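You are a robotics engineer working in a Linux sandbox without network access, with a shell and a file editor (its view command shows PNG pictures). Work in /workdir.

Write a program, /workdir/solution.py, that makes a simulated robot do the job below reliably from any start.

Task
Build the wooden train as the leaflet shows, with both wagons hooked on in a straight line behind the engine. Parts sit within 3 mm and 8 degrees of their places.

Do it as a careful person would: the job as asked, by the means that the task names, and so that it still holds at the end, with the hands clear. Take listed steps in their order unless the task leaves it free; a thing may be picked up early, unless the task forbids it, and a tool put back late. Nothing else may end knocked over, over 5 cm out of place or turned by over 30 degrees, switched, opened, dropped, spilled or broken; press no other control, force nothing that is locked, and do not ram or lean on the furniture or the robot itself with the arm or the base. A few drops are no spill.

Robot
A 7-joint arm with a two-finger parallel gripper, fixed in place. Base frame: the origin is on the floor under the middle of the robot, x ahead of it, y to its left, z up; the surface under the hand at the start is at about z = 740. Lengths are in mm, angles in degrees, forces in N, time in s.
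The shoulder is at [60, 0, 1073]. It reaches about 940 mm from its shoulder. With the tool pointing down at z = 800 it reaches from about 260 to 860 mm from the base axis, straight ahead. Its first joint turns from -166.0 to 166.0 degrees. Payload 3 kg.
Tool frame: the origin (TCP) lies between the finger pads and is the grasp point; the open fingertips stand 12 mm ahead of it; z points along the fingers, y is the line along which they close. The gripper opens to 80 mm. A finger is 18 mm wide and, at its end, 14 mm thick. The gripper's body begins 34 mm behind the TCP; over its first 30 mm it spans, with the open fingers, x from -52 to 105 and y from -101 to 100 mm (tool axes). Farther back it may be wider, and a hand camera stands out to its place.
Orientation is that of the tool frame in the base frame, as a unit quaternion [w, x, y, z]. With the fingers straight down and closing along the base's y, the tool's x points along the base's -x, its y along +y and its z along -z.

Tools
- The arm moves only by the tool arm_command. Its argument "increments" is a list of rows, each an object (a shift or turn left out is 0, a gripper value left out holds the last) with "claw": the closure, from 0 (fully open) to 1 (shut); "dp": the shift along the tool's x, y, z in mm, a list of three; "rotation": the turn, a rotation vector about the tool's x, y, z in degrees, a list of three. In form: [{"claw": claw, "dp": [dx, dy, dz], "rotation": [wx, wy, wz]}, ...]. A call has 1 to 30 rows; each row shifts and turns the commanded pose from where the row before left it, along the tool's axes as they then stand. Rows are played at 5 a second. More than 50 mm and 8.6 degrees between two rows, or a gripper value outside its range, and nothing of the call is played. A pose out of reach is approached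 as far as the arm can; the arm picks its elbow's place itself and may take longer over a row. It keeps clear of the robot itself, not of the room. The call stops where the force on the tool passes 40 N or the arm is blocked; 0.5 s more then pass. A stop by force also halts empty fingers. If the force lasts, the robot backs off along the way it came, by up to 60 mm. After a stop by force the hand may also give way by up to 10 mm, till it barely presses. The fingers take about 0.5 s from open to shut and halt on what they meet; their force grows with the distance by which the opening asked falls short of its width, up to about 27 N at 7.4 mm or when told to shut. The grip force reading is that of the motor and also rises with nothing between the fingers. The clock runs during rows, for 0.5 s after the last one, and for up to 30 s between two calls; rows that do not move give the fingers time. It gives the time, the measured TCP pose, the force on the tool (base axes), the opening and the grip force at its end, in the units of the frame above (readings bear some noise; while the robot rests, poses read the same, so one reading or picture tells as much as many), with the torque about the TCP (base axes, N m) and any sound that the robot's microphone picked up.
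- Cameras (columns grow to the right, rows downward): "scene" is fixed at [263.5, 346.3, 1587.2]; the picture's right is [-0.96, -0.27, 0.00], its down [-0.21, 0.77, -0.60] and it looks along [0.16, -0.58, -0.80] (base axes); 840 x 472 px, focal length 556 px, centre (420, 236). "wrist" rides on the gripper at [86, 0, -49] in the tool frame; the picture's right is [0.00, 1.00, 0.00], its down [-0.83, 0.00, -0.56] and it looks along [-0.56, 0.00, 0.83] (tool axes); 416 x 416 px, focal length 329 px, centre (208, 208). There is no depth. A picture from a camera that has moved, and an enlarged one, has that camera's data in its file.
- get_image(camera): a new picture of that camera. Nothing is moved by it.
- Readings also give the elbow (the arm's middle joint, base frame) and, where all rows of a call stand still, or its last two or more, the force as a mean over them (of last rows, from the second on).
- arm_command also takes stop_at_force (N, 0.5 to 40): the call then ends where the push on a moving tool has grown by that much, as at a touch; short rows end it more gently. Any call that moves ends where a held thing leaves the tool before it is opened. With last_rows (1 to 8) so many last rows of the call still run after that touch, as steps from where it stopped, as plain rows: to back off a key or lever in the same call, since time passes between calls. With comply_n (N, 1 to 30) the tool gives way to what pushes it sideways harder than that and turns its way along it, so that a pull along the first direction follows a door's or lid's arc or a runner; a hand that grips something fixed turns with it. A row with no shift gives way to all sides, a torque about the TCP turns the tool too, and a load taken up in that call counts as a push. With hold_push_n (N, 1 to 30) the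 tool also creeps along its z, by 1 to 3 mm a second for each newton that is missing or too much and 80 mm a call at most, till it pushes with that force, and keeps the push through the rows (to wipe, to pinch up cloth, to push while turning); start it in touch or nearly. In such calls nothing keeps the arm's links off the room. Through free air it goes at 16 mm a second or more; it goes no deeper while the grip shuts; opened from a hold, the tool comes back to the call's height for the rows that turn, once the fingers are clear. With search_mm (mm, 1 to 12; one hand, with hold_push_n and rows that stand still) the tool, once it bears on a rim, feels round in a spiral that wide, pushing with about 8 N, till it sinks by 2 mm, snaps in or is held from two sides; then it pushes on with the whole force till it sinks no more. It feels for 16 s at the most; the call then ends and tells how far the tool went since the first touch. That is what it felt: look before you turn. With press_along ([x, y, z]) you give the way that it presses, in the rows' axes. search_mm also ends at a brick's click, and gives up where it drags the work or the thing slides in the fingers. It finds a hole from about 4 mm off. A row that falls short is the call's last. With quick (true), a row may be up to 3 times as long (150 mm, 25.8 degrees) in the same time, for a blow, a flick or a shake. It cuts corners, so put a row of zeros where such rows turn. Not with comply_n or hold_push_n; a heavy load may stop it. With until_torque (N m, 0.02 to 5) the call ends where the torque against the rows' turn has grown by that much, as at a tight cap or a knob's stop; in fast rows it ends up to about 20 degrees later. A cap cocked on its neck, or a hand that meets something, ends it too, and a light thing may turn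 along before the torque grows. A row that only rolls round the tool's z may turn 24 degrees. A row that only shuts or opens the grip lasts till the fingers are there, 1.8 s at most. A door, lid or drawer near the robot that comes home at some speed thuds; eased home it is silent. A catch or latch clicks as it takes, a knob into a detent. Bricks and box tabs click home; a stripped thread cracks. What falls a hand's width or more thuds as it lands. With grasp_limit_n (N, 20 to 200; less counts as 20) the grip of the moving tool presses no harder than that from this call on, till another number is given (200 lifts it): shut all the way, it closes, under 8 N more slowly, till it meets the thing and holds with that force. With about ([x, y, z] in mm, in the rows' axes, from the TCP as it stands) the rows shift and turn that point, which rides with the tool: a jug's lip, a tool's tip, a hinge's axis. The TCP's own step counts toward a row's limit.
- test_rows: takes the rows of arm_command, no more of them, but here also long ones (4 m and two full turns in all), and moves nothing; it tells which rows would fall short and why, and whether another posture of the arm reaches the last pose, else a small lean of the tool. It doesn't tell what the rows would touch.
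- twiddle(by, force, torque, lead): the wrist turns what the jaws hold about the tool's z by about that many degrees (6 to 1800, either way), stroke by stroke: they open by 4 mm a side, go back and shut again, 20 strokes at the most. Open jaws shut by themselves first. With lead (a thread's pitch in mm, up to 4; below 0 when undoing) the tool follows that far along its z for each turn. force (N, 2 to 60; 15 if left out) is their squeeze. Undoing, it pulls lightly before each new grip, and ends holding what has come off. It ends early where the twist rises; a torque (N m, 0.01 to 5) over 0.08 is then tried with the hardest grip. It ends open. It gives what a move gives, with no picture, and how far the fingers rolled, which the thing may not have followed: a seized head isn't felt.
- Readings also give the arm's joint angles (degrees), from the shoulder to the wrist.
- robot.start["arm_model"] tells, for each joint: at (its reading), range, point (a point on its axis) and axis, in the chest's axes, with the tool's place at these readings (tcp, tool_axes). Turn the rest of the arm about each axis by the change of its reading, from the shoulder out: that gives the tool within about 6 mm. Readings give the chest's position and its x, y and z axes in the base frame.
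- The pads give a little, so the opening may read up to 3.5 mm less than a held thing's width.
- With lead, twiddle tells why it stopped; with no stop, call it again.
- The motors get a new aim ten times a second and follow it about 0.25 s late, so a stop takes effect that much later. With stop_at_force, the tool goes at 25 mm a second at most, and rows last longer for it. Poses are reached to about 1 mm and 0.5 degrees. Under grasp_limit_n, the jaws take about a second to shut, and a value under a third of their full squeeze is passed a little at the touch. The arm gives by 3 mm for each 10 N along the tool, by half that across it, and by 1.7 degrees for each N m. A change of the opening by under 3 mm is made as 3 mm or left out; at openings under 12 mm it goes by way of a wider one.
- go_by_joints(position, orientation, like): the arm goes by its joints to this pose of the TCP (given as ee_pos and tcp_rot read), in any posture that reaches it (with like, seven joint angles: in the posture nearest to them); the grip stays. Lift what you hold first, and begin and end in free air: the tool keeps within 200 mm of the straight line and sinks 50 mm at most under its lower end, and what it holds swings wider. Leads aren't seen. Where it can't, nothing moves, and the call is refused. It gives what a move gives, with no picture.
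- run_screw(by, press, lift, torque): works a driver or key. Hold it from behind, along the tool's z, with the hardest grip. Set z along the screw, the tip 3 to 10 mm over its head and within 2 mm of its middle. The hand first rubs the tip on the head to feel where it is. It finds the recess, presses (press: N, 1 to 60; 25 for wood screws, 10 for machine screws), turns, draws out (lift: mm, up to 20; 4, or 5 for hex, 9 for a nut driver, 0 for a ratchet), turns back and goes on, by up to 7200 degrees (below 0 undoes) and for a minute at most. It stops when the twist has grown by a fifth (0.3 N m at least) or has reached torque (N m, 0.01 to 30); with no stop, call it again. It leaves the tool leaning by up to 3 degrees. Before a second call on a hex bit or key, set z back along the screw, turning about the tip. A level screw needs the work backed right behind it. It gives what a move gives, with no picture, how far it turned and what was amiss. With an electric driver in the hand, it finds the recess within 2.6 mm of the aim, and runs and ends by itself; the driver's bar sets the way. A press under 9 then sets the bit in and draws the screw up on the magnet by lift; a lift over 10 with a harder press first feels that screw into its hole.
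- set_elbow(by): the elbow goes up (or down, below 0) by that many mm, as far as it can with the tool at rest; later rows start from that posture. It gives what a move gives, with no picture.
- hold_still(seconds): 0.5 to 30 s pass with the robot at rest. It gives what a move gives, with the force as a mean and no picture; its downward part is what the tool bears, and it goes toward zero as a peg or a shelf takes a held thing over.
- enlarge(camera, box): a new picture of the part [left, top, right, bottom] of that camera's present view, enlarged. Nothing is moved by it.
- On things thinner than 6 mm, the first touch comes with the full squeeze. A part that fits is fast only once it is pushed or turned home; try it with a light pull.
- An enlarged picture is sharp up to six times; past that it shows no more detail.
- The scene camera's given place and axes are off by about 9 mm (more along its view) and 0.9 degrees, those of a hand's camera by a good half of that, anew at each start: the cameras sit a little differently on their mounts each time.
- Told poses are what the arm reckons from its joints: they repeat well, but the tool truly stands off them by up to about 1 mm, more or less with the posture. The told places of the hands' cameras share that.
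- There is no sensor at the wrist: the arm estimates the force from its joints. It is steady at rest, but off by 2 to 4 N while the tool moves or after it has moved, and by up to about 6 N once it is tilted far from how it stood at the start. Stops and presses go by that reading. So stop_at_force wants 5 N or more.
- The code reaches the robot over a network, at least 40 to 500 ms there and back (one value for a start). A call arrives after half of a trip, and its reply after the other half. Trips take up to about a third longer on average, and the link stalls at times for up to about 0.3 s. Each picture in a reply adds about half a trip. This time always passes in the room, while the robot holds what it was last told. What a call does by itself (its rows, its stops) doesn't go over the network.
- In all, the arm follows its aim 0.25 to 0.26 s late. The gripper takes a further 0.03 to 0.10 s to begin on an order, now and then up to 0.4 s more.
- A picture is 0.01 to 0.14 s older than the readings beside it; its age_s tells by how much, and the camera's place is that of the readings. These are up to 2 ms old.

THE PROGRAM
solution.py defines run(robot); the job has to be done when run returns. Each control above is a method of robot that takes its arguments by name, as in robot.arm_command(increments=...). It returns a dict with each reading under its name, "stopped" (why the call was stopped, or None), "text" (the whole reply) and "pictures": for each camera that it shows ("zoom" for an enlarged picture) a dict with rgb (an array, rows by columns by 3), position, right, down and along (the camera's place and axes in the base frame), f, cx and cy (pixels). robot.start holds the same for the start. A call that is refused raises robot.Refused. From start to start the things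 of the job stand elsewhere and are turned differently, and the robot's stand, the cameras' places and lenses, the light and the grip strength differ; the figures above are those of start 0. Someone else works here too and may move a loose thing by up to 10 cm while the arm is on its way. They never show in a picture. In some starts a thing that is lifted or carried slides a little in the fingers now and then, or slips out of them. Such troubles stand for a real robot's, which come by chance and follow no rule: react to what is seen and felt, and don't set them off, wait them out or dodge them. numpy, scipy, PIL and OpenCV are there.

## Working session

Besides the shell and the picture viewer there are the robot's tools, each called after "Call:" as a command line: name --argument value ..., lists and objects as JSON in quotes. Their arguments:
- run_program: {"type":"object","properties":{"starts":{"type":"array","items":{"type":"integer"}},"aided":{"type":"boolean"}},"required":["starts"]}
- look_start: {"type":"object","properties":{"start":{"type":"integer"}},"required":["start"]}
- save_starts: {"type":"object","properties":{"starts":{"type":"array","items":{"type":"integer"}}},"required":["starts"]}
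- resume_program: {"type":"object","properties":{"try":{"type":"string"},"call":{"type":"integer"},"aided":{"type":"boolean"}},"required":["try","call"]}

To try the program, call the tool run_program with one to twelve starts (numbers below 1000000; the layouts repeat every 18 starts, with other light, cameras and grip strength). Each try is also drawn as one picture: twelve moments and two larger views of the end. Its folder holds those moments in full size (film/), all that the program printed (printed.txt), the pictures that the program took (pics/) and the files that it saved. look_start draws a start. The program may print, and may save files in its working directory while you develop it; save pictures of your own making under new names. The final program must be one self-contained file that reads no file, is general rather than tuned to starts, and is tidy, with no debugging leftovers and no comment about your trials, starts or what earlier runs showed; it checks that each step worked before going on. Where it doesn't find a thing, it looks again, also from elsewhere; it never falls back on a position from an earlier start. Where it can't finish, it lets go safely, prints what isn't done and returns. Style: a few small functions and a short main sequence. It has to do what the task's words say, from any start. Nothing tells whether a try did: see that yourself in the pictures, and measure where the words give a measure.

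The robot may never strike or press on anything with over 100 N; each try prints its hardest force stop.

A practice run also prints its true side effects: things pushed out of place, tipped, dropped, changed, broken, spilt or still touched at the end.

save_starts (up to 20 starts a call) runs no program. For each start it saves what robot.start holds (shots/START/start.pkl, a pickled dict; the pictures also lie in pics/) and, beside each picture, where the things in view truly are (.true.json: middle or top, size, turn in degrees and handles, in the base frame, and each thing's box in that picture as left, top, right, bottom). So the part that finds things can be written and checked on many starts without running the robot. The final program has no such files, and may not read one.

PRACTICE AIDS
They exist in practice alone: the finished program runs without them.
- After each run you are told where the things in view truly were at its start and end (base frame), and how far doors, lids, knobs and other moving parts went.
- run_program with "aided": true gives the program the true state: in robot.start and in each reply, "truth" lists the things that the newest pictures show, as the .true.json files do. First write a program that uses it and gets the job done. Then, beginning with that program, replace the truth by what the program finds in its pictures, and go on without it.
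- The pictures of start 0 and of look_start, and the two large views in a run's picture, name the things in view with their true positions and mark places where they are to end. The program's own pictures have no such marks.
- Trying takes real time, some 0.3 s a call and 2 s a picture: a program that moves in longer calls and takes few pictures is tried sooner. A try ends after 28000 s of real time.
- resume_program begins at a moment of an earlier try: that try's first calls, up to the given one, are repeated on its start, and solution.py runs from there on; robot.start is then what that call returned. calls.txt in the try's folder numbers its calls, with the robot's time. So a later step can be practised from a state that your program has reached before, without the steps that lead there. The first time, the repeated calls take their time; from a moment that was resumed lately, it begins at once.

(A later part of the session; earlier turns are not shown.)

```bash
cd /workdir; cat src/00_head.py src/10_geometry.py src/20_parts.py src/25_steps.py src/40_arm.py
```

```text
"""Builds the wooden train of the leaflet.

Every part is a small geometric model that is found by its colour and then fitted to the edges
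in the wrist camera's pictures. Grasps are planned against those models, the part's seat in the
fingers and its place on the train are measured before each insertion, and each step is looked
at before the next begins. Lengths are in mm, angles in degrees, poses are 4x4 matrices.
"""
from collections import namedtuple
from contextlib import suppress
from functools import lru_cache
from itertools import chain, islice, product

import cv2
import numpy as np
from numpy.linalg import inv, norm
from scipy.optimize import least_squares
from scipy.spatial import ConvexHull, cKDTree
from scipy.spatial.transform import Rotation

TABLE = 740.0
SHOULDER = np.array([60.0, 0.0, 1073.0])
UP = np.array([0.0, 0.0, 1.0])


class Trouble(Exception):
    """A step that did not work out."""


class NoWay(Trouble):
    """A pose that the hand cannot get to."""


# ---------------------------------------------------------------- poses

def pose(position=(0, 0, 0), turn=(0, 0, 0)):
    """A 4x4 pose from a position and a rotation vector in degrees."""
    T = np.eye(4)
    T[:3, :3] = Rotation.from_rotvec(turn, degrees=True).as_matrix()
    T[:3, 3] = position
    return T


def shift(x=0.0, y=0.0, z=0.0):
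    return pose((x, y, z))


def spin(x=0.0, y=0.0, z=0.0):
    return pose(turn=(x, y, z))


def raised(T, height):
    return shift(z=height) @ T


def apply(T, points):
    return np.asarray(points, float) @ T[:3, :3].T + T[:3, 3]


def twist(T):
    """Position and rotation vector of a pose, as six numbers."""
    return np.r_[T[:3, 3], Rotation.from_matrix(T[:3, :3]).as_rotvec(degrees=True)]


def heading(T):
    return np.degrees(np.arctan2(T[1, 0], T[0, 0]))


def levelled(T):
    """The nearest pose that stands upright on the table."""
    return pose((*T[:2, 3], TABLE), (0, 0, heading(T)))


def differ(a, b):
    """Distance and angle between two poses."""
    step = twist(inv(a) @ b)
    return norm(step[:3]), norm(step[3:])


def between(a, b):
    """The angle between two unit vectors."""
    return np.degrees(np.arccos(np.clip(a @ b, -1, 1)))


def wrap(angle):
    return (angle + 180.0) % 360.0 - 180.0


def unit(v):
    return v / np.maximum(norm(v, axis=-1, keepdims=True), 1e-9)


# ---------------------------------------------------------------- shapes

def circle(radius, x=0.0, y=0.0, z=0.0, n=24):
    a = np.linspace(0, 2 * np.pi, n, endpoint=False)
    return np.c_[x + radius * np.cos(a), y + radius * np.sin(a), np.full(n, float(z))]


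def lathe(profile, x=0.0, y=0.0, n=24):
    """Corners of a turned solid whose profile is a list of (radius, height)."""
    return np.vstack([circle(r, x, y, z, n) for r, z in profile])


def box(xs, ys, zs, bevel=0.0):
    corners = np.array(list(product(xs, ys, zs)), float)
    inward = np.sign(corners.mean(0) - corners) * bevel
    return np.vstack([corners + inward * (1 - axis) for axis in np.eye(3)])


class Shape:
    """A union of coloured convex solids, with the rims of its holes."""

    def __init__(self, solids, rims=()):
        self.colours = [colour for colour, _ in solids]
        self.rims = list(rims)
        hulls = [ConvexHull(corners) for _, corners in solids]
        self.corners = [hull.points[hull.vertices] for hull in hulls]
        self.planes = [np.unique(hull.equations.round(5), axis=0).astype(np.float32)
                       for hull in hulls]
        edges = [self._edges(hull) for hull in hulls] + [self._rim(rim) for rim in self.rims]
        self.edge, self.tangent, self.left, self.right = (np.vstack(e) for e in zip(*edges))
        self.sharp = np.sum(self.left * self.right, 1) < 0.3
        self.sharp |= np.all(self.left == self.right, 1)
        self.skin = self._skin(hulls)
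        self.centre = (self.skin.min(0) + self.skin.max(0)) / 2
        self.radius = norm(self.skin - self.centre, axis=1).max()

    @staticmethod
    def _edges(hull):
        """Points along the hull's edges, their directions and the two faces' normals."""
        normals, spacing, rows = hull.equations[:, :3], max(1.5, hull.area ** 0.5 / 100), []
        for i, j in product(range(len(normals)), range(3)):
            k = hull.neighbors[i, j]
            if k > i and normals[i] @ normals[k] < 0.9999:
                a, b = hull.points[np.delete(hull.simplices[i], j)]
                n = int(norm(b - a) / spacing) + 1
                rows += [(a + (b - a) * (s + 0.5) / n, b - a, normals[i], normals[k])
                         for s in range(n)]
        points, along, left, right = np.array(rows).transpose(1, 0, 2)
        return points, unit(along), left, right

    @staticmethod
    def _rim(rim):
        points, facing = rim
        normals = np.tile([0.0, 0.0, facing], (len(points), 1))
        return points, unit(np.roll(points, -1, 0) - np.roll(points, 1, 0)), normals, normals

    @staticmethod
    def _skin(hulls):
        """An even scatter of points over the surface."""
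        points, spacing = [], max(3.0, max(hull.area for hull in hulls) ** 0.5 / 50)
        for hull in hulls:
            for corners in hull.points[hull.simplices]:
                n = int(norm(corners - np.roll(corners, 1, 0), axis=1).max() / spacing) + 1
                i, j = np.triu_indices(n + 1)
                points.append(np.c_[i, j - i, n - j] @ corners / n)
        points = np.vstack(points)
        _, first = np.unique((points / spacing).round(), axis=0, return_index=True)
        return points[first]

    def joined(self, bodies):
        """This shape with other (shape, pose) bodies fixed to it."""
        bodies = [(self, np.eye(4))] + bodies
        return Shape([(colour, apply(T, corners)) for shape, T in bodies
                      for colour, corners in zip(shape.colours, shape.corners)],
                     [(apply(T, rim), facing) for shape, T in bodies for rim, facing in shape.rims])

    def hides(self, points, eye, margin=0.3):
        """Which points (shape's frame) are hidden from the eye by this shape?"""
        hidden = np.zeros(len(points), bool)
        rays = (points - eye).astype(np.float32)
        for planes, corners in zip(self.planes, self.corners):
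            middle = corners.mean(0)
            aside = norm(np.cross(unit(rays), middle - eye), axis=1)
            near = np.flatnonzero(aside < norm(corners - middle, axis=1).max() + abs(margin))
            height = (planes[:, :3] @ eye + planes[:, 3] + margin).astype(np.float32)
            slope = rays[near] @ planes[:, :3].T
            t = -height / np.where(slope == 0, np.float32(1e-9), slope)
            enter = np.where(slope < 0, t, 0).max(1)
            hidden[near] |= enter < np.where(slope >= 0, t, 1).min(1).clip(max=1)
        return hidden


def bounds(shape, T=np.eye(4)):
    """The box round a shape at the pose T."""
    corners = apply(T, np.vstack(shape.corners))
    return np.array([[corners.min(0), corners.max(0)]])


def landed(shape, T):
    """The pose T, raised or lowered till the shape's lowest corner is at height 0."""
    return raised(T, -bounds(shape, T)[0, 0, 2])


def peg(x, y, foot, top, radius=5.1):
    return 'wood', lathe([(radius, foot), (radius, top - 2.3), (radius - 1.8, top)], x, y, 16)


EYE = (-77, 0, 29.2)  # where a wagon is hooked on


def chassis(colour, eye):
    """Solids and rims of a vehicle; x points to its rear, z = 0 is the table."""
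    solids, rims = [], []
    for x, side in product((-37, 37), (-1, 1)):
        for paint, profile in (('black', [(16.7, 27.2), (16.7, 35.0)]),
                               ('wood', [(5.0, 34.0), (5.0, 35.8)])):
            u, v, w = lathe(profile).T
            solids.append((paint, np.c_[u + x, side * w, v + 16.8]))
    solids += [('wood', box((56, 86.7), (-9.9, 9.9), (12, 18.5), 0.6)), peg(77, 0, 18.5, 36.5, 3.9)]
    if eye:
        solids.append(('wood', box((-87.8, -56), (-11, 11), (22, 29.2))))
        rims.append((circle(5.1, *EYE), 1))
    return solids + [(colour, box((-57.8, 57.8), (-26, 26), (12, 30), 2.2))], rims


def vehicle(colour, load, sockets=(), eye=True):
    solids, rims = chassis(colour, eye)
    return Shape(solids + load, rims + list(sockets))


def drilled(colour, corners, holes, top, radius=5.6):
    """One solid with upright through holes; top(y) is the height of its upper face."""
    rims = []
    for x, y in holes:
        upper = circle(radius, x, y)
        upper[:, 2] = top(upper[:, 1])
        rims += [(upper, 1), (circle(radius, x, y), -1)]
    return Shape([(colour, corners)], rims)


def block(colour, length, width, height, holes):
    corners = box((-length / 2, length / 2), (-width / 2, width / 2), (0, height))
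    return drilled(colour, corners, holes, lambda y: height)


def extrude(ys, zs, length):
    return np.vstack([np.c_[np.full(len(ys), x), ys, zs] for x in (-length / 2, length / 2)])


def boiler():
    a = np.radians(np.linspace(-145, 145, 27))
    return drilled('red', extrude(22 * np.sin(a), 18 + 22 * np.cos(a), 69.6), [(-17, 0), (17, 0)],
                   lambda y: 18 + np.sqrt(22 ** 2 - y ** 2), 5.4)


def roof():
    def top(y):
        return 14.9 - 4.9 * (y / 26.6) ** 2
    ys = np.linspace(-26.6, 26.6, 9)
    corners = extrude(np.r_[ys, -26.6, 26.6], np.r_[top(ys), 0, 0], 41.6)
    return drilled('black', corners, [(0, -12), (0, 12)], top, 5.7)


def ring(colour):
    corners = lathe([(15.6, 0), (17.1, 1.5), (17.1, 20.5), (15.6, 22)])
    return drilled(colour, corners, [(0, 0)], lambda y: 22, 5.5)


def turned(colour, *profiles, dowel=False):
    foot = [('wood', lathe([(3.8, 0), (5, 1.5), (5, 14)], n=16))] if dowel else []
    return Shape(foot + [(colour, lathe(profile)) for profile in profiles])


def leaflet(margin=0):
    """The A3 sheet on its stand; x points from the middle of its foot to behind it."""
    return Shape([('white', apply(spin(y=-60), box((-margin, 297), (-210, 210), (-2, 1 + margin))))])


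class Kind:
    """What is known of a sort of part.

    turn:  the least turn about its upright axis that leaves it the same (0 if it is round).
    grips: (point, azimuths of the hand, width, cost) for each way to hold it upright.
    falls: (turn, heights on its axis at which to hold it) for each other way it can rest.
    lean:  how far it may lean when it is let go, and still settle upright.
    rocks: the leans to the side that it can have in its seat.
    entry: the turns from its seat's heading at which it is best put in, if not just any.
    """

    def __init__(self, colour, shape, turn, grips=(), falls=(), lean=14, rocks=(0,), entry=()):
        self.colour, self.shape, self.turn, self.grips = colour, shape, turn, grips
        self.falls, self.lean, self.rocks, self.entry = falls, lean, rocks, entry
        self.rests = [np.eye(4)] + [landed(shape, spin(*fall)) for fall, _ in falls]

    def rest(self, T):
        """The number of the rest that a pose is nearest to."""
        return int(np.argmax([rest[2, :3] @ T[2, :3] for rest in self.rests]))

    def grounded(self, T):
        """The nearest pose that rests on the table."""
        rest = self.rests[self.rest(T)]
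        return levelled(T @ inv(rest)) @ rest


ACROSS, ALONG, AROUND = (0, 180), (90, 270), tuple(range(0, 360, 15))
ON_SIDE, ON_END, OVER = (90, 0, 0), (0, 90, 0), (180, 0, 0)
TILTS = (0, 12, -12, 24, -24, 35, -35, 45, -45, 53)


def grips(azimuths, width, heights, x=0.0, cost=0.0):
    """Grips at several heights, the first one preferred."""
    return [((x, 0, z), azimuths, width, cost + 2 * i) for i, z in enumerate(heights)]


def catalogue():
    two, three = [(-18.5, 0), (18.5, 0)], [(-37, 0), (0, 0), (37, 0)]
    as_block = (180, grips(ACROSS, 40, (16, 20, 25)) + grips(ALONG, 72, (16,), cost=25),
                [(ON_SIDE, [11]), (ON_END, [11])])
    as_ring = 0, grips(AROUND, 34, (16, 20, 25)), [(ON_END, [11])]
    engine = vehicle('green', [peg(-36.5, 0, 30, 50.3), peg(-2.5, 0, 30, 50.3),
                               peg(37, -12, 30, 83.2), peg(37, 12, 30, 83.2)], eye=False)
    goods = vehicle('blue', [peg(x, y, 30, 85) for x, y in three])
    milk = vehicle('red', [('red', box((-55.8, 55.8), (-22, 22), (30, 41.8)))],
                   [(circle(13.7, x, y, 41.8, 40), 1) for x, y in three])
    churn = turned('white', [(11.2, 0), (13.1, 1.9), (13.1, 29.8), (7.7, 39)],
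                   [(7.7, 39), (7.7, 42.8)], [(10.4, 42.8), (10.4, 46.3), (9.4, 47.3)])
    chimney = turned('black', [(9, 14), (9, 34.2)],
                     [(9, 34.2), (11.9, 39), (11.9, 43), (11.3, 45.2)], dowel=True)
    dome = turned('yellow', [(11.1, 14), (11.1, 24.8), (8.4, 31.2), (4, 34)], dowel=True)
    return {
        'engine': Kind('green', engine, 360, grips(ACROSS, 34, (58, 68), x=37)),
        'goods wagon': Kind('blue', goods, 360, grips(AROUND, 10, (60, 68, 76))),
        'milk wagon': Kind('red', milk, 360, grips(ACROSS, 52, (24, 29))),
        'plank': Kind('green', block('green', 110, 40, 12, three), 180,
                      [((x, 0, 14), ACROSS, 40, abs(x) / 2) for x in (0, -25, 25)]),
        'boiler': Kind('red', boiler(), 180,
                       grips(ACROSS, 44, (23, 26)) + grips(ALONG, 70, (26,), cost=25),
                       [(ON_END, [18])] + [((roll, 0, 0), [18]) for roll in (59, 92, 124, 156, 180)]),
        'orange block': Kind('orange', block('orange', 72, 40, 22, two), *as_block),
        'teal block': Kind('teal', block('teal', 72, 40, 22, two), *as_block),
        'spare plank': Kind('wood', block('wood', 100, 40, 16, [(-28, 0), (28, 0)]), 180),
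        'cab': Kind('yellow', block('yellow', 35.6, 49.6, 44, [(0, -12), (0, 12)]), 180,
                    grips(ACROSS, 50, (28, 36)) + grips(ALONG, 36, (28, 36), cost=5),
                    [(ON_SIDE, [22, 32]), (ON_END, [22, 32])]),
        'roof': Kind('black', roof(), 180,
                     grips(ALONG, 42, (14,)) + grips(ACROSS, 54, (14,), cost=3),
                     [(ON_END, [7]), (OVER, [2])]),
        'white ring': Kind('white', ring('white'), *as_ring),
        'yellow ring': Kind('yellow', ring('yellow'), *as_ring),
        'churn': Kind('white', churn, 0, grips(AROUND, 26, (27, 32)), [(ON_END, [20, 27])]),
        'chimney': Kind('black', chimney, 0, grips(AROUND, 24, (37, 49.5)),
                        [((0, 83.4, 0), [39]), (OVER, [24])], 3, (0, 7, -7), ALONG),
        'dome': Kind('yellow', dome, 0, grips(AROUND, 22, (26,)),
                     [(ON_END, [21, 25, 29])] + [((0, tilt, 0), [19]) for tilt in (113, 151, 180)],
                     6, (0, 7, -7)),
        'lamp': Kind('orange', turned('orange', [(9.5, 0), (9.5, 32.4), (7.9, 34)]), 0,
                     grips(AROUND, 19, (25, 30, 34, 38)), [(ON_END, [20, 28])]),
    }


def hand_boxes(opening):
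    """The hand as boxes (low corner, high corner) in the tool frame; the fingers come first."""
    boxes = []
    for side in (-1, 1):
        boxes.append([(-9, 9), side * (opening / 2 + np.array([0, 14])), (-12, 12)])
        boxes.append([(-10.5, 10.5), side * (opening / 2 + np.array([6, 27])), (-34, -10)])
    boxes += [[(-22, 22), (-101, 101), (-58, -34)], [(-32, 32), (-104, 104), (-150, -58)],
              [(-53, -25), (-21, 21), (-90, -44)], [(70, 110), (-15, 15), (-80, -33)],
              [(25, 80), (-8, 8), (-105, -60)], [(-55, 55), (-55, 55), (-260, -105)]]
    return np.sort(np.array(boxes, float), axis=2).transpose(0, 2, 1)


@lru_cache(maxsize=None)
def hand_shape(opening, pieces=4):
    """The first few of those boxes as a shape."""
    return Shape([('black', box(*corners.T)) for corners in hand_boxes(opening)[:pieces]])


# The leaflet's steps: part, the vehicle that takes it, its seat there, and how far it slides on.
STEPS = (
    ('boiler', 'engine', (-19.5, 0, 30), 20.3),
    ('cab', 'engine', (37, 0, 30), 53.2),
    ('roof', 'engine', (37, 0, 74), 9.2),
    ('chimney', 'engine', (-36.5, 0, 56), 14),
    ('dome', 'engine', (-2.5, 0, 56), 14),
    ('goods wagon', 'engine', (154, 0, 0), 14.5),
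    ('orange block', 'goods wagon', (-18.5, 0, 30), 55),
    ('white ring', 'goods wagon', (37, 0, 30), 55),
    ('yellow ring', 'goods wagon', (-37, 0, 52), 33),
    ('teal block', 'goods wagon', (18.5, 0, 52), 33),
    ('plank', 'goods wagon', (0, 0, 74), 11),
    ('milk wagon', 'goods wagon', (154, 0, 0), 14.5),
    ('churn', 'milk wagon', (-37, 0, 30), 12),
    ('churn', 'milk wagon', (0, 0, 30), 12),
    ('churn', 'milk wagon', (37, 0, 30), 12),
    ('lamp', 'milk wagon', (77, 0, 18.5), 18),
)

# The parts that rock on the round boiler: the height at which a finger pushes them upright, and
# the lean at which the push ends.
ROCKERS = {'dome': (32, 5.0), 'chimney': (48, -2.0)}


# ---------------------------------------------------------------- the arm

FLANGE, LINK = 207.0, 88.0  # from the TCP back to the last joint, and from there to the wrist
LEEWAY = 3.0  # how far a move under way may pass the limits that a plan has to keep


def polar(point):
    """Azimuth and distance of a point about the arm's first joint."""
    x, y = point[:2] - SHOULDER[:2]
    return np.degrees(np.arctan2(y, x)), np.hypot(x, y)


def hand_pose(azimuth, radius, z, roll=0.0, lean_out=0.0, lean_aside=0.0):
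    """A tool pose in polar terms. At roll 0 the camera is on the side of the base."""
    return (shift(*SHOULDER[:2]) @ spin(z=azimuth) @ pose((radius, 0, z), (lean_aside, -lean_out, 0))
            @ spin(z=roll) @ spin(y=180))


def hand_terms(T):
    """The inverse of hand_pose."""
    azimuth, radius = polar(T[:3, 3])
    local = spin(z=-azimuth) @ T @ spin(y=180)
    axis = np.cross((0, 0, 1), local[:3, 2])
    lean = unit(axis) * np.degrees(np.arctan2(norm(axis), local[2, 2]))
    roll = wrap(heading(spin(*-lean) @ local) - 45) + 45
    return np.array([azimuth, radius, T[2, 3], roll, -lean[1], lean[0]])


def posture(T):
    """Joint angles with the elbow on top, and the wrist's place as seen from the shoulder."""
    x, y, z = T[:3, :3].T
    flange = wrist = T[:3, 3] - FLANGE * z - SHOULDER
    upper, lower = 326.6, 392.8
    for _ in range(4):
        span, out = norm(wrist), unit(wrist * (1, 1, 0))
        rise = np.arcsin(wrist[2] / span)
        beta, gamma = (np.arccos(np.clip((a * a + span ** 2 - b * b) / (2 * a * span), -1, 1))
                       for a, b in ((upper, lower), (lower, upper)))
        pitch = rise - gamma - np.radians(12.1)
        forearm = np.cos(pitch) * out + np.sin(pitch) * UP
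        under, left = np.sin(pitch) * out - np.cos(pitch) * UP, np.array([-out[1], out[0], 0])
        way = -1 if z @ under < -abs(z @ left) else 1
        swivel = np.arctan2(way * z @ left, max(way * z @ under, 0.2 - abs(z @ left)))
        hinge = np.cos(swivel) * left - np.sin(swivel) * under
        turn = np.arctan2(-hinge @ x, hinge @ y)
        wrist = flange + LINK * (np.cos(turn) * x + np.sin(turn) * y)
    joints = np.degrees([np.arctan2(wrist[1], wrist[0]), -rise - beta, 0, beta + gamma, swivel,
                         way * np.arccos(forearm @ z), -turn]) + (0, 75.4, 0, 26.7, 0, 0, 0)
    joints[6] = wrap(joints[6] + 45) - 45
    return joints, wrist


def strain(T, leeway=0.0):
    """0 for an easy pose, rising toward the arm's limits, infinite beyond them."""
    joints, wrist = posture(T)
    span, roll, swivel = norm(wrist), abs(joints[6] + 45), abs(joints[4])
    if max(span - 718, joints[3] - 169, (swivel - 85) / 5, -20 - joints[5], roll - 158,
           (between(T[:3, 2], -UP) - 63.5) / 2) > leeway:
        return np.inf
    return sum(max(0, excess) for excess in (span - 685, joints[3] - 160, (swivel - 45) / 2,
                                             -joints[5], (roll - 120) / 5))


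def paced(route, length, angle, speed):
    """Poses of route(0..1), one a row, with a soft start and end; speed is in mm a row."""
    rows = max(length / speed, angle / min(7.5, speed / 3), 1)
    ramp_rows = int(min(2, rows / 2))
    steps = np.r_[np.arange(1, ramp_rows + 1), np.full(int(np.ceil(rows)) - ramp_rows, ramp_rows + 1),
                  np.arange(ramp_rows, 0, -1)]
    return [route(s) for s in np.cumsum(steps) / steps.sum()]


def line(a, b, speed=40):
    step = twist(inv(a) @ b)
    return paced(lambda s: a @ pose(s * step[:3], s * step[3:]), norm(step[:3]), norm(step[3:]), speed)


def arc(a, b, speed=40):
    """Like line, but round the base, so that the wrist's roll stays within its range."""
    start, end = hand_terms(a), hand_terms(b)
    for terms, last_joint in ((start, posture(a)[0][6]), (end, posture(b)[0][6])):
        terms[3] = wrap(terms[3] + last_joint) - last_joint
    step = end - start
    length = norm([np.radians(step[0]) * max(start[1], start[1] + step[1]), step[1], step[2]])
    angle = norm([abs(step[0] + step[3]) + 0.3 * abs(step[0]), *step[4:]])
    return paced(lambda s: hand_pose(*(start + s * step)), length, 1.1 * angle, speed)


class Arm:
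    """The robot's controls, in terms of tool poses; `aim` is the commanded pose."""

    def __init__(self, robot):
        self.robot, self.opening, self.adrift = robot, 80.0, False
        self.read(robot.start)
        self.aim = self.tool

    def read(self, reply):
        w, x, y, z = reply['tcp_rot']
        self.tool = pose(reply['ee_pos'], Rotation.from_quat([x, y, z, w]).as_rotvec(degrees=True))
        self.reply, self.width = reply, reply['grip_width']
        return reply.get('stopped')

    def follow(self, poses, rest=0, **options):
        """Play the poses; returns why the arm stopped early, if it did."""
        pairs = list(zip([self.aim] + poses, poses))
        steps = [twist(inv(a) @ b) for a, b in pairs]
        rows = [{'dp': s[:3].tolist(), 'rotation': s[3:].tolist()} for s in steps] + [{}] * rest
        self.aim = poses[-1]
        for chunk in np.array_split(rows, -(-len(rows) // 30)):
            stopped = self.read(self.robot.arm_command(increments=list(chunk), **options))
            if stopped:
                way = [T for a, b in pairs for T in line(a, b, 0.3)]
                self.aim, self.adrift = min(way, key=lambda T: sum(differ(T, self.tool))), True
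                return stopped
        return None

    def catch_up(self, T):
        """Reckon from the pose T at which the tool rests, if that is not where it was sent."""
        if differ(self.aim, T)[0] > 1.6:
            self.aim, self.adrift = T, True

    def move(self, T, speed=40, rest=0, **options):
        return self.follow(line(self.aim, T, speed), rest, **options)

    def rub(self, way, force):
        """Go that way in touch with something, and keep pressing on it."""
        poses = [self.aim] * 3 + line(self.aim, shift(*way) @ self.aim, 4)
        stopped = self.follow(poses, hold_push_n=force)
        self.aim, self.adrift = self.tool, True
        return stopped

    def jump(self, T):
        """Go to a pose in free air by the joints, ending with the elbow on top."""
        x, y, z, w = Rotation.from_matrix(T[:3, :3]).as_quat().tolist()
        try:
            stopped = self.read(self.robot.go_by_joints(
                position=T[:3, 3].tolist(), orientation=[w, x, y, z], like=posture(T)[0].tolist()))
        except self.robot.Refused:
            return self.follow(arc(self.aim, T), rest=1)
        self.aim, self.adrift = self.tool if stopped else T, bool(stopped)
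        return stopped

    def jaws(self, opening, rest=0):
        self.opening = float(np.clip(opening, 0, 80))
        self.read(self.robot.arm_command(increments=[{'claw': 1 - self.opening / 80}] + [{}] * rest))

    def picture(self):
        return self.robot.get_image(camera='wrist')['pictures']['wrist']

    def enlargement(self, box):
        return self.robot.enlarge(camera='wrist', box=box)['pictures']['zoom']
```

```bash
cd /workdir; cat src/60_eyes.py
```

```text
# ---------------------------------------------------------------- keeping track of things

class Hand:
    """The arm with its camera and what it holds, moving among the things of a layout."""

    def __init__(self, robot):
        self.arm, self.layout = Arm(robot), Layout()
        self.sample = robot.start['pictures']['wrist']
        self.mount = inv(self.arm.tool) @ View(self.sample).told
        self.correction, self.tint = np.eye(4), None
        self.held, self.anchor, self.unsure = None, None, False
        overview = View(robot.start['pictures']['scene'])
        self.middle = polar(overview.ground(overview.centre))[0]

    @property
    def hold(self):
        """The held thing's pose in the tool frame."""
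        return inv(self.held.grasp.tool)

    def view(self, picture, width):
        view = View(picture, self.correction, tint=self.tint)
        view.tool = view.told @ inv(self.mount)
        view.cover = [(hand_shape(round(width)), view.tool)]
        if self.held:
            self.measure_hold(view)
            view.cover.append(self.held.body)
        return view

    def look(self):
        return self.view(self.arm.picture(), self.arm.width)

    def take(self, thing, grasp):
        """Shut the fingers on a thing."""
        self.arm.jaws(0)
        width = self.arm.width
        if not 4 < width < grasp.width + 6:
            self.arm.jaws(grasp.opening)
            raise Trouble(f'the fingers missed the {thing.name}')
        self.held, self.anchor, self.unsure = thing, inv(self.arm.tool) @ thing.pose, False
        self.anchor[1, 3] = inv(grasp.tool)[1, 3] + grasp.aside
        width = grasp.width if width > grasp.width - 5 else width
        thing.grasp, thing.perched = Grasp(inv(self.anchor), width, play=grasp.play), False

    @property
    def dropped(self):
        return self.held and self.arm.width < 0.6 * self.held.grasp.width

    def measure_hold(self, view):
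        """Measure how the held thing sits in the fingers: as it was taken, unless it has slid."""
        held, blockers = self.held, self.layout.bodies()
        if self.dropped:
            raise Trouble(f'the {held.name} has left the fingers')
        held.pose = view.tool @ self.hold
        shown, bare = (visible_edges(*held.body, view, bodies)[1] for bodies in (blockers, []))
        if shown < (0.6 if held.shape.radius > 30 else 0.9) * bare:
            return
        axes = spin(z=heading(spin(z=-90) @ view.tool @ spin(z=90)))

        def attempt(x, z, turn, spread):
            start = shift(*axes[:3, :3] @ (x, 0, z)) @ view.tool @ spin(y=turn) @ self.anchor
            T, support, _ = fit(held.shape, start, [view], blockers, spread, axes,
                                (4, 3, 2, 1.5, 1, 0.7, 0.7))
            return support - 0.002 * (abs(x) + abs(z) + abs(turn)), T

        support, T = attempt(0, 0, 0, (0.1, 1, 0.5, 0.3, 0.3, 1))
        if support < 0.7 or max(differ(view.tool @ self.anchor, T)) > 2:
            slid, there = max((attempt(*start, (0.3, 1, 3, 0.5, 4, 1)) for start in
                               product((0, 6, -6), (0, -6, -12), (0, 10, -10))), key=lambda a: a[0])
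            if slid > 0.5 and (slid > support + 0.08 or max(differ(view.tool @ self.anchor, T)) > 2):
                support, T, self.anchor = slid, there, inv(view.tool) @ there
        self.unsure = support < 0.5
        if not self.unsure:
            held.pose, held.grasp.tool = T, inv(T) @ view.tool

    def let_go(self):
        """Open the fingers; they stay close round a part that may rock, till it has settled."""
        if any(self.held.kind.rocks):
            self.arm.jaws(self.held.grasp.width + 7, rest=8)
        self.arm.jaws(self.held.grasp.opening)
        self.held.grasp = self.held = None

    def boxes(self):
        """The hand and what it holds."""
        boxes = hand_boxes(max(self.arm.width, self.arm.opening))
        return np.vstack([boxes, bounds(self.held.shape, self.hold)]) if self.held else boxes

    def fits(self, T, least):
        clear = room(cloud(self.layout.bodies()), T, self.boxes(), least).min() >= least
        return clear and np.isfinite(strain(T))

    def check(self, stopped):
        if stopped:
            raise Trouble(f'the arm stopped: {stopped}')

    def travel(self, T):
        way = route(self.arm.aim, T, cloud(self.layout.bodies()), self.boxes())
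        self.check(self.arm.follow(way, rest=1))
        if self.arm.adrift or abs(self.arm.reply['joint angles'][2]) > 25:
            self.check(self.arm.jump(T))

    def close_in(self, T):
        """Go to a pose near by: straight if that is free, else across first and then down."""
        start, level = self.arm.aim, raised(T, self.arm.aim[2, 3] - T[2, 3])
        direct = line(start, T, 25)
        free = level[2, 3] < T[2, 3] + 30 or all(self.fits(step, 5) for step in direct[:-2])
        self.check(self.arm.follow(direct if free else line(start, level) + line(level, T, 25), rest=1))

    def rise(self, height):
        """Go straight up till the hand and what it holds are that high above the table."""
        start = self.arm.aim
        end = aloft(start, start[2, 3] + TABLE + height - lowest(start, self.boxes()))
        if end[2, 3] > start[2, 3] + 5:
            self.check(self.arm.move(end, 20))

    def viewpoint(self, point, distance, roll, lean):
        """The tool pose from which the camera looks at a point, leaning about the fingers' line."""
        T = hand_pose(*polar(point), point[2], roll) @ spin(y=lean)
        return T @ shift(*-apply(self.mount, (0, 0, distance)))

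    def sight(self, thing, T):
        """The share of a thing's edges that the camera would see with the tool at T."""
        view = View(self.sample)
        view.pose, view.cover = T @ self.mount @ self.correction, [(hand_shape(round(self.arm.width)), T)]
        view.cover += [(self.held.shape, T @ self.hold)] if self.held else []
        return visible_edges(*thing.body, view, self.layout.bodies(thing))[1]

    def vantage(self, thing, T):
        """A free tool pose not far over T from which a thing shows well."""
        forward, toward = (unit(v * (1, 1, 0)) for v in (-T[:3, 0], thing.pose[:3, 3] - T[:3, 3]))
        offsets = [35 * forward, 0 * forward, 70 * forward] + [d * toward for d in (60, 110, 160)]
        offsets += [130 * toward + aside * np.cross(UP, toward) for aside in (-80, 80)]
        stands = [raised(shift(*offset) @ T, rise) for rise in (65, 110) for offset in offsets]
        merits = [min(self.sight(thing, stand), 0.6) - differ(stand, T)[0] / 1500 - 0.002 * i
                  if self.fits(stand, 15) else -9 for i, stand in enumerate(stands)]
        return stands[np.argmax(merits)]

    def look_at(self, point, count, stands):
        """Views of a point from the first few of the stands (roll, lean, distance) that are free."""
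        views = []
        for roll, lean, distance in stands:
            T = self.viewpoint(point, distance, roll, lean)
            if len(views) < count and lowest(T, self.boxes()) > TABLE + 100 and self.fits(T, 25):
                with suppress(NoWay):
                    self.travel(T)
                    views.append(self.look())
        return views

    def locate(self, thing, views):
        """Measure where a thing is, near to where it was."""
        blockers = self.layout.bodies(thing)
        if thing.perched:
            score, T = presence(thing, thing.pose, views, blockers, (1, 1, 0.5, 1, 1, 1))
        else:
            score, T = standing(thing, views, blockers)
        if score is not None and score < 0.52:
            self.layout.lose(thing)
            raise Trouble(f'the {thing.name} is not where it was')
        thing.pose = T

    def glimpse(self, thing, view):
        """Refine the pose of a thing of which only a corner shows."""
        T, support, _ = fit(*thing.body, [view], self.layout.bodies(thing), flat(1, 0.3),
                            reaches=(3, 2, 1.5, 1))
        if support > 0.7:
            thing.pose = T

    def watch(self, view):
        """See that no loose thing has come to stand near the hand. Black may be a shadow."""
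        layout = self.layout
        colours = {thing.kind.colour for thing in layout.things if thing.loose} - {'black'}
        for place in strangers(view, colours, layout.bodies()) if colours else ():
            near = norm(place[:2] - view.tool[:2, 3]) < 170 and layout.outside(place[None, :2])[0] < 0
            if near and norm(cloud(layout.fixtures)[:, :2] - place[:2], axis=1).min() > 25:
                raise Trouble('something is in the way')

    def seats(self, carrier):
        """For each part of a vehicle: the part, its seat, and the bodies that may hide it."""
        bodies = self.layout.bodies(carrier) + [(carrier.kind.shape, carrier.pose)]
        return [(part, carrier.pose @ seat,
                 bodies + [(p.shape, carrier.pose @ s) for p, s in carrier.load if p is not part])
                for part, seat in carrier.load]

    def in_order(self, carrier, view):
        """Does the view leave no doubt about those parts of a vehicle that it shows?"""
        scores = [at_home(part, seat, [view], others) for part, seat, others in self.seats(carrier)]
        return all(score is None or score > 0.6 for score in scores)

    def inspect(self, carrier):
        """Measure a vehicle from several sides, and see that its parts sit in their seats."""
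        side = heading(carrier.pose) - polar(carrier.pose[:3, 3])[0] + 90
        rolls = sorted(((side + turn + 135) % 360 - 135 for turn in (0, 180, 50, 230, -50, 130)),
                       key=lambda roll: abs(np.sin(np.radians(roll - side))))
        views = self.look_at(apply(carrier.pose, (0, 0, 50)), 3,
                             [(roll, lean, 210) for lean in (0, 25) for roll in rolls])
        self.locate(carrier, views or [self.look()])
        self.layout.unchecked.remove(carrier)
        for part, seat, others in self.seats(carrier):
            T = whereabouts(part, seat, views, others)
            if T is not seat:
                self.layout.detach(part, carrier)
                if T is not None:
                    self.layout.found(part, T, perched=True)

    def lean(self, part, seat, blockers):
        """How far a part leans toward its seat's y, measured in an enlarged picture; and its pose."""
        view, middle = View(self.sample), apply(seat, part.shape.centre + 5 * UP)
        view.pose = self.arm.tool @ self.mount @ self.correction
        half = int(27 * view.scale(middle))
        at = view.project(middle).clip(half, view.size - half).astype(int)
        picture = self.arm.enlargement(np.r_[at - half, at + half].tolist())
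        view = View(picture, self.correction, [(hand_shape(round(self.arm.width)), self.arm.tool)])
        fits = [fit(part.shape, T, [view], blockers, (1, 1, 0.3, 10, 0.3, 0.1), seat,
                    (2.5, 2, 1.5, 1, 0.7, 0.5, 0.4, 0.3)) for T in rocked(part, seat)]
        T, support, _ = max(fits, key=lambda entry: entry[1])
        if support < 0.3 or not seated(part, T, seat):
            self.layout.doubt(*self.layout.named('engine'))
            raise Trouble(f'the {part.name} does not show in its seat')
        return -twist(inv(seat) @ T)[3], T

    def sweep(self, span):
        """Pictures of the table from high up, in two arcs round the base."""
        side, pictures = (1 if polar(self.arm.aim[:3, 3])[0] < self.middle else -1), []
        for radius, lean, step, way in ((400, -30, 25, side), (620, -14, 15, -side)):
            for azimuth in np.linspace(-span, span, 1 + round(2 * span / step)):
                T = hand_pose(self.middle + way * azimuth, radius, 1060, 0, lean)
                if self.arm.aim[2, 3] < 1000:
                    self.travel(T)
                else:
                    self.check(self.arm.jump(T))
                pictures.append((self.arm.picture(), self.arm.width))
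        if self.tint is None:
            self.tint = commonest_tint([picture for picture, _ in pictures])
        return [self.view(*entry) for entry in pictures]

    def calibrate(self, engine, survey):
        """Look at the engine from all sides to learn where the camera truly sits on the hand."""
        fixtures, views, poses = self.layout.fixtures, [], []
        for stand in ((-80, 0, 200), (-20, 25, 260), (40, 0, 160), (100, -15, 220), (170, 15, 200),
                      (0, -10, 170), (70, 25, 200), (-60, 20, 170), (20, 15, 200), (130, 25, 240)):
            for view in self.look_at(apply(engine.pose, (0, 0, 40)), len(views) < 5, [stand]):
                rough = [T for T in guesses(engine, np.eye(4), view, open_pixels(view, fixtures))
                         if max(differ(T, engine.pose)) < 30]
                fits = [fit(engine.shape, T, [view], [], (5, 5, 3, 1, 1, 4), reaches=(7, 5, 4, 3, 2))
                        for T in rough + [engine.pose]]
                T, support, _ = max(fits, key=lambda entry: entry[1])
                if support > 0.7:
                    views, poses = views + [view], poses + [T]
        if len(views) < 3:
            raise Trouble('the engine does not show from close by')
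        T, correction, miss = reconcile(engine.shape, poses, views)
        if miss > 4:
            raise Trouble('the views of the engine disagree')
        engine.pose, self.correction = calibrate(engine.shape, T, correction, views, fixtures)
        for view in survey:
            view.pose = view.told @ self.correction
        return views

    def spot(self, thing, views, rests, hints=()):
        """Note where a missing thing is, if the views show it."""
        found = find(thing, views, self.layout.bodies(), rests, hints)
        if found and found[0][0] > 0.55:
            self.layout.found(thing, found[0][1])
        return thing not in self.layout.missing

    def close_up(self, thing, place):
        stands = [(roll, lean, 170 + thing.shape.radius + back)
                  for back, lean, roll in product((0, 100), (5, 25, -15), (0, 90, -80, 170))]
        return self.look_at(place, 3, stands) or [self.look()]

    def search(self, thing, views):
        """Look from close by at the places where the views seem to show a missing thing."""
        rests = thing.kind.rests
        leads = [T for score, T in find(thing, views, self.layout.bodies(), rests) if score > 0.45]
        for _ in range(2):
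            if leads:
                place = apply(leads[0], thing.shape.centre)
                if self.spot(thing, self.close_up(thing, place), rests, leads[:1]):
                    return
                leads = [T for T in leads if norm(apply(T, thing.shape.centre) - place) > 40]

    def search_aloft(self, thing, views):
        """Look for a missing round part on top of the other things."""
        blockers = self.layout.bodies()
        places = cloud([t.body for t in self.layout.things if not t.grasp]) + 11 * UP
        peak = colour_peak(thing.kind.colour, places, views, blockers)
        fits = askew(thing, places[norm(places - peak, axis=1) < 40], self.close_up(thing, peak), blockers)
        score, T = max(fits, key=lambda entry: entry[0], default=(0, None))
        if score > 0.6:
            self.layout.found(thing, T, perched=True)

    def survey(self, span):
        """Find the leaflet and the parts."""
        self.layout = layout = Layout()
        views = self.sweep(span)
        layout.fixtures.append((leaflet(), find_leaflet(leaflet(), views)[0]))
        if not self.spot(layout.missing[0], views, [np.eye(4)]):
            raise Trouble('cannot find the engine')
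        views += self.calibrate(layout.things[0], views)
        stand = find_leaflet(leaflet(), views)[0]
        layout.fixtures[-1] = leaflet(5), stand
        for thing in list(layout.missing):
            self.spot(thing, views, [np.eye(4)])
        corners = apply(stand, [(0, -210, 0), (0, 210, 0)])
        layout.area = ConvexHull(np.vstack([cloud([t.body for t in layout.things]), corners])[:, :2])

    def review(self, point):
        """Look round a point, and then farther afield, till every part is accounted for."""
        layout, views = self.layout, []
        for span in (0, 45, 75):
            views += self.sweep(span) if span else self.look_at(point, 3, (
                (0, 15, 340), (70, 20, 340), (-70, 20, 340), (0, 0, 340), (140, 30, 340)))
            for thing in [t for t in layout.things if t is not self.held]:
                blockers = layout.bodies(thing)
                frees = [open_pixels(view, blockers) for view in views]
                score, shown = likeness(thing.kind.colour, *thing.body, views, frees, blockers)
                if thing.perched or shown > 0.5 and score < 0.55:
                    layout.lose(thing)
            for thing in list(layout.missing):
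                self.search(thing, views)
                if span and thing in layout.missing and thing.kind.turn == 0:
                    self.search_aloft(thing, views)
            if not any(thing.kind.grips for thing in layout.missing):
                return
        raise Trouble(f'cannot find: {", ".join(thing.name for thing in layout.missing)}')
```

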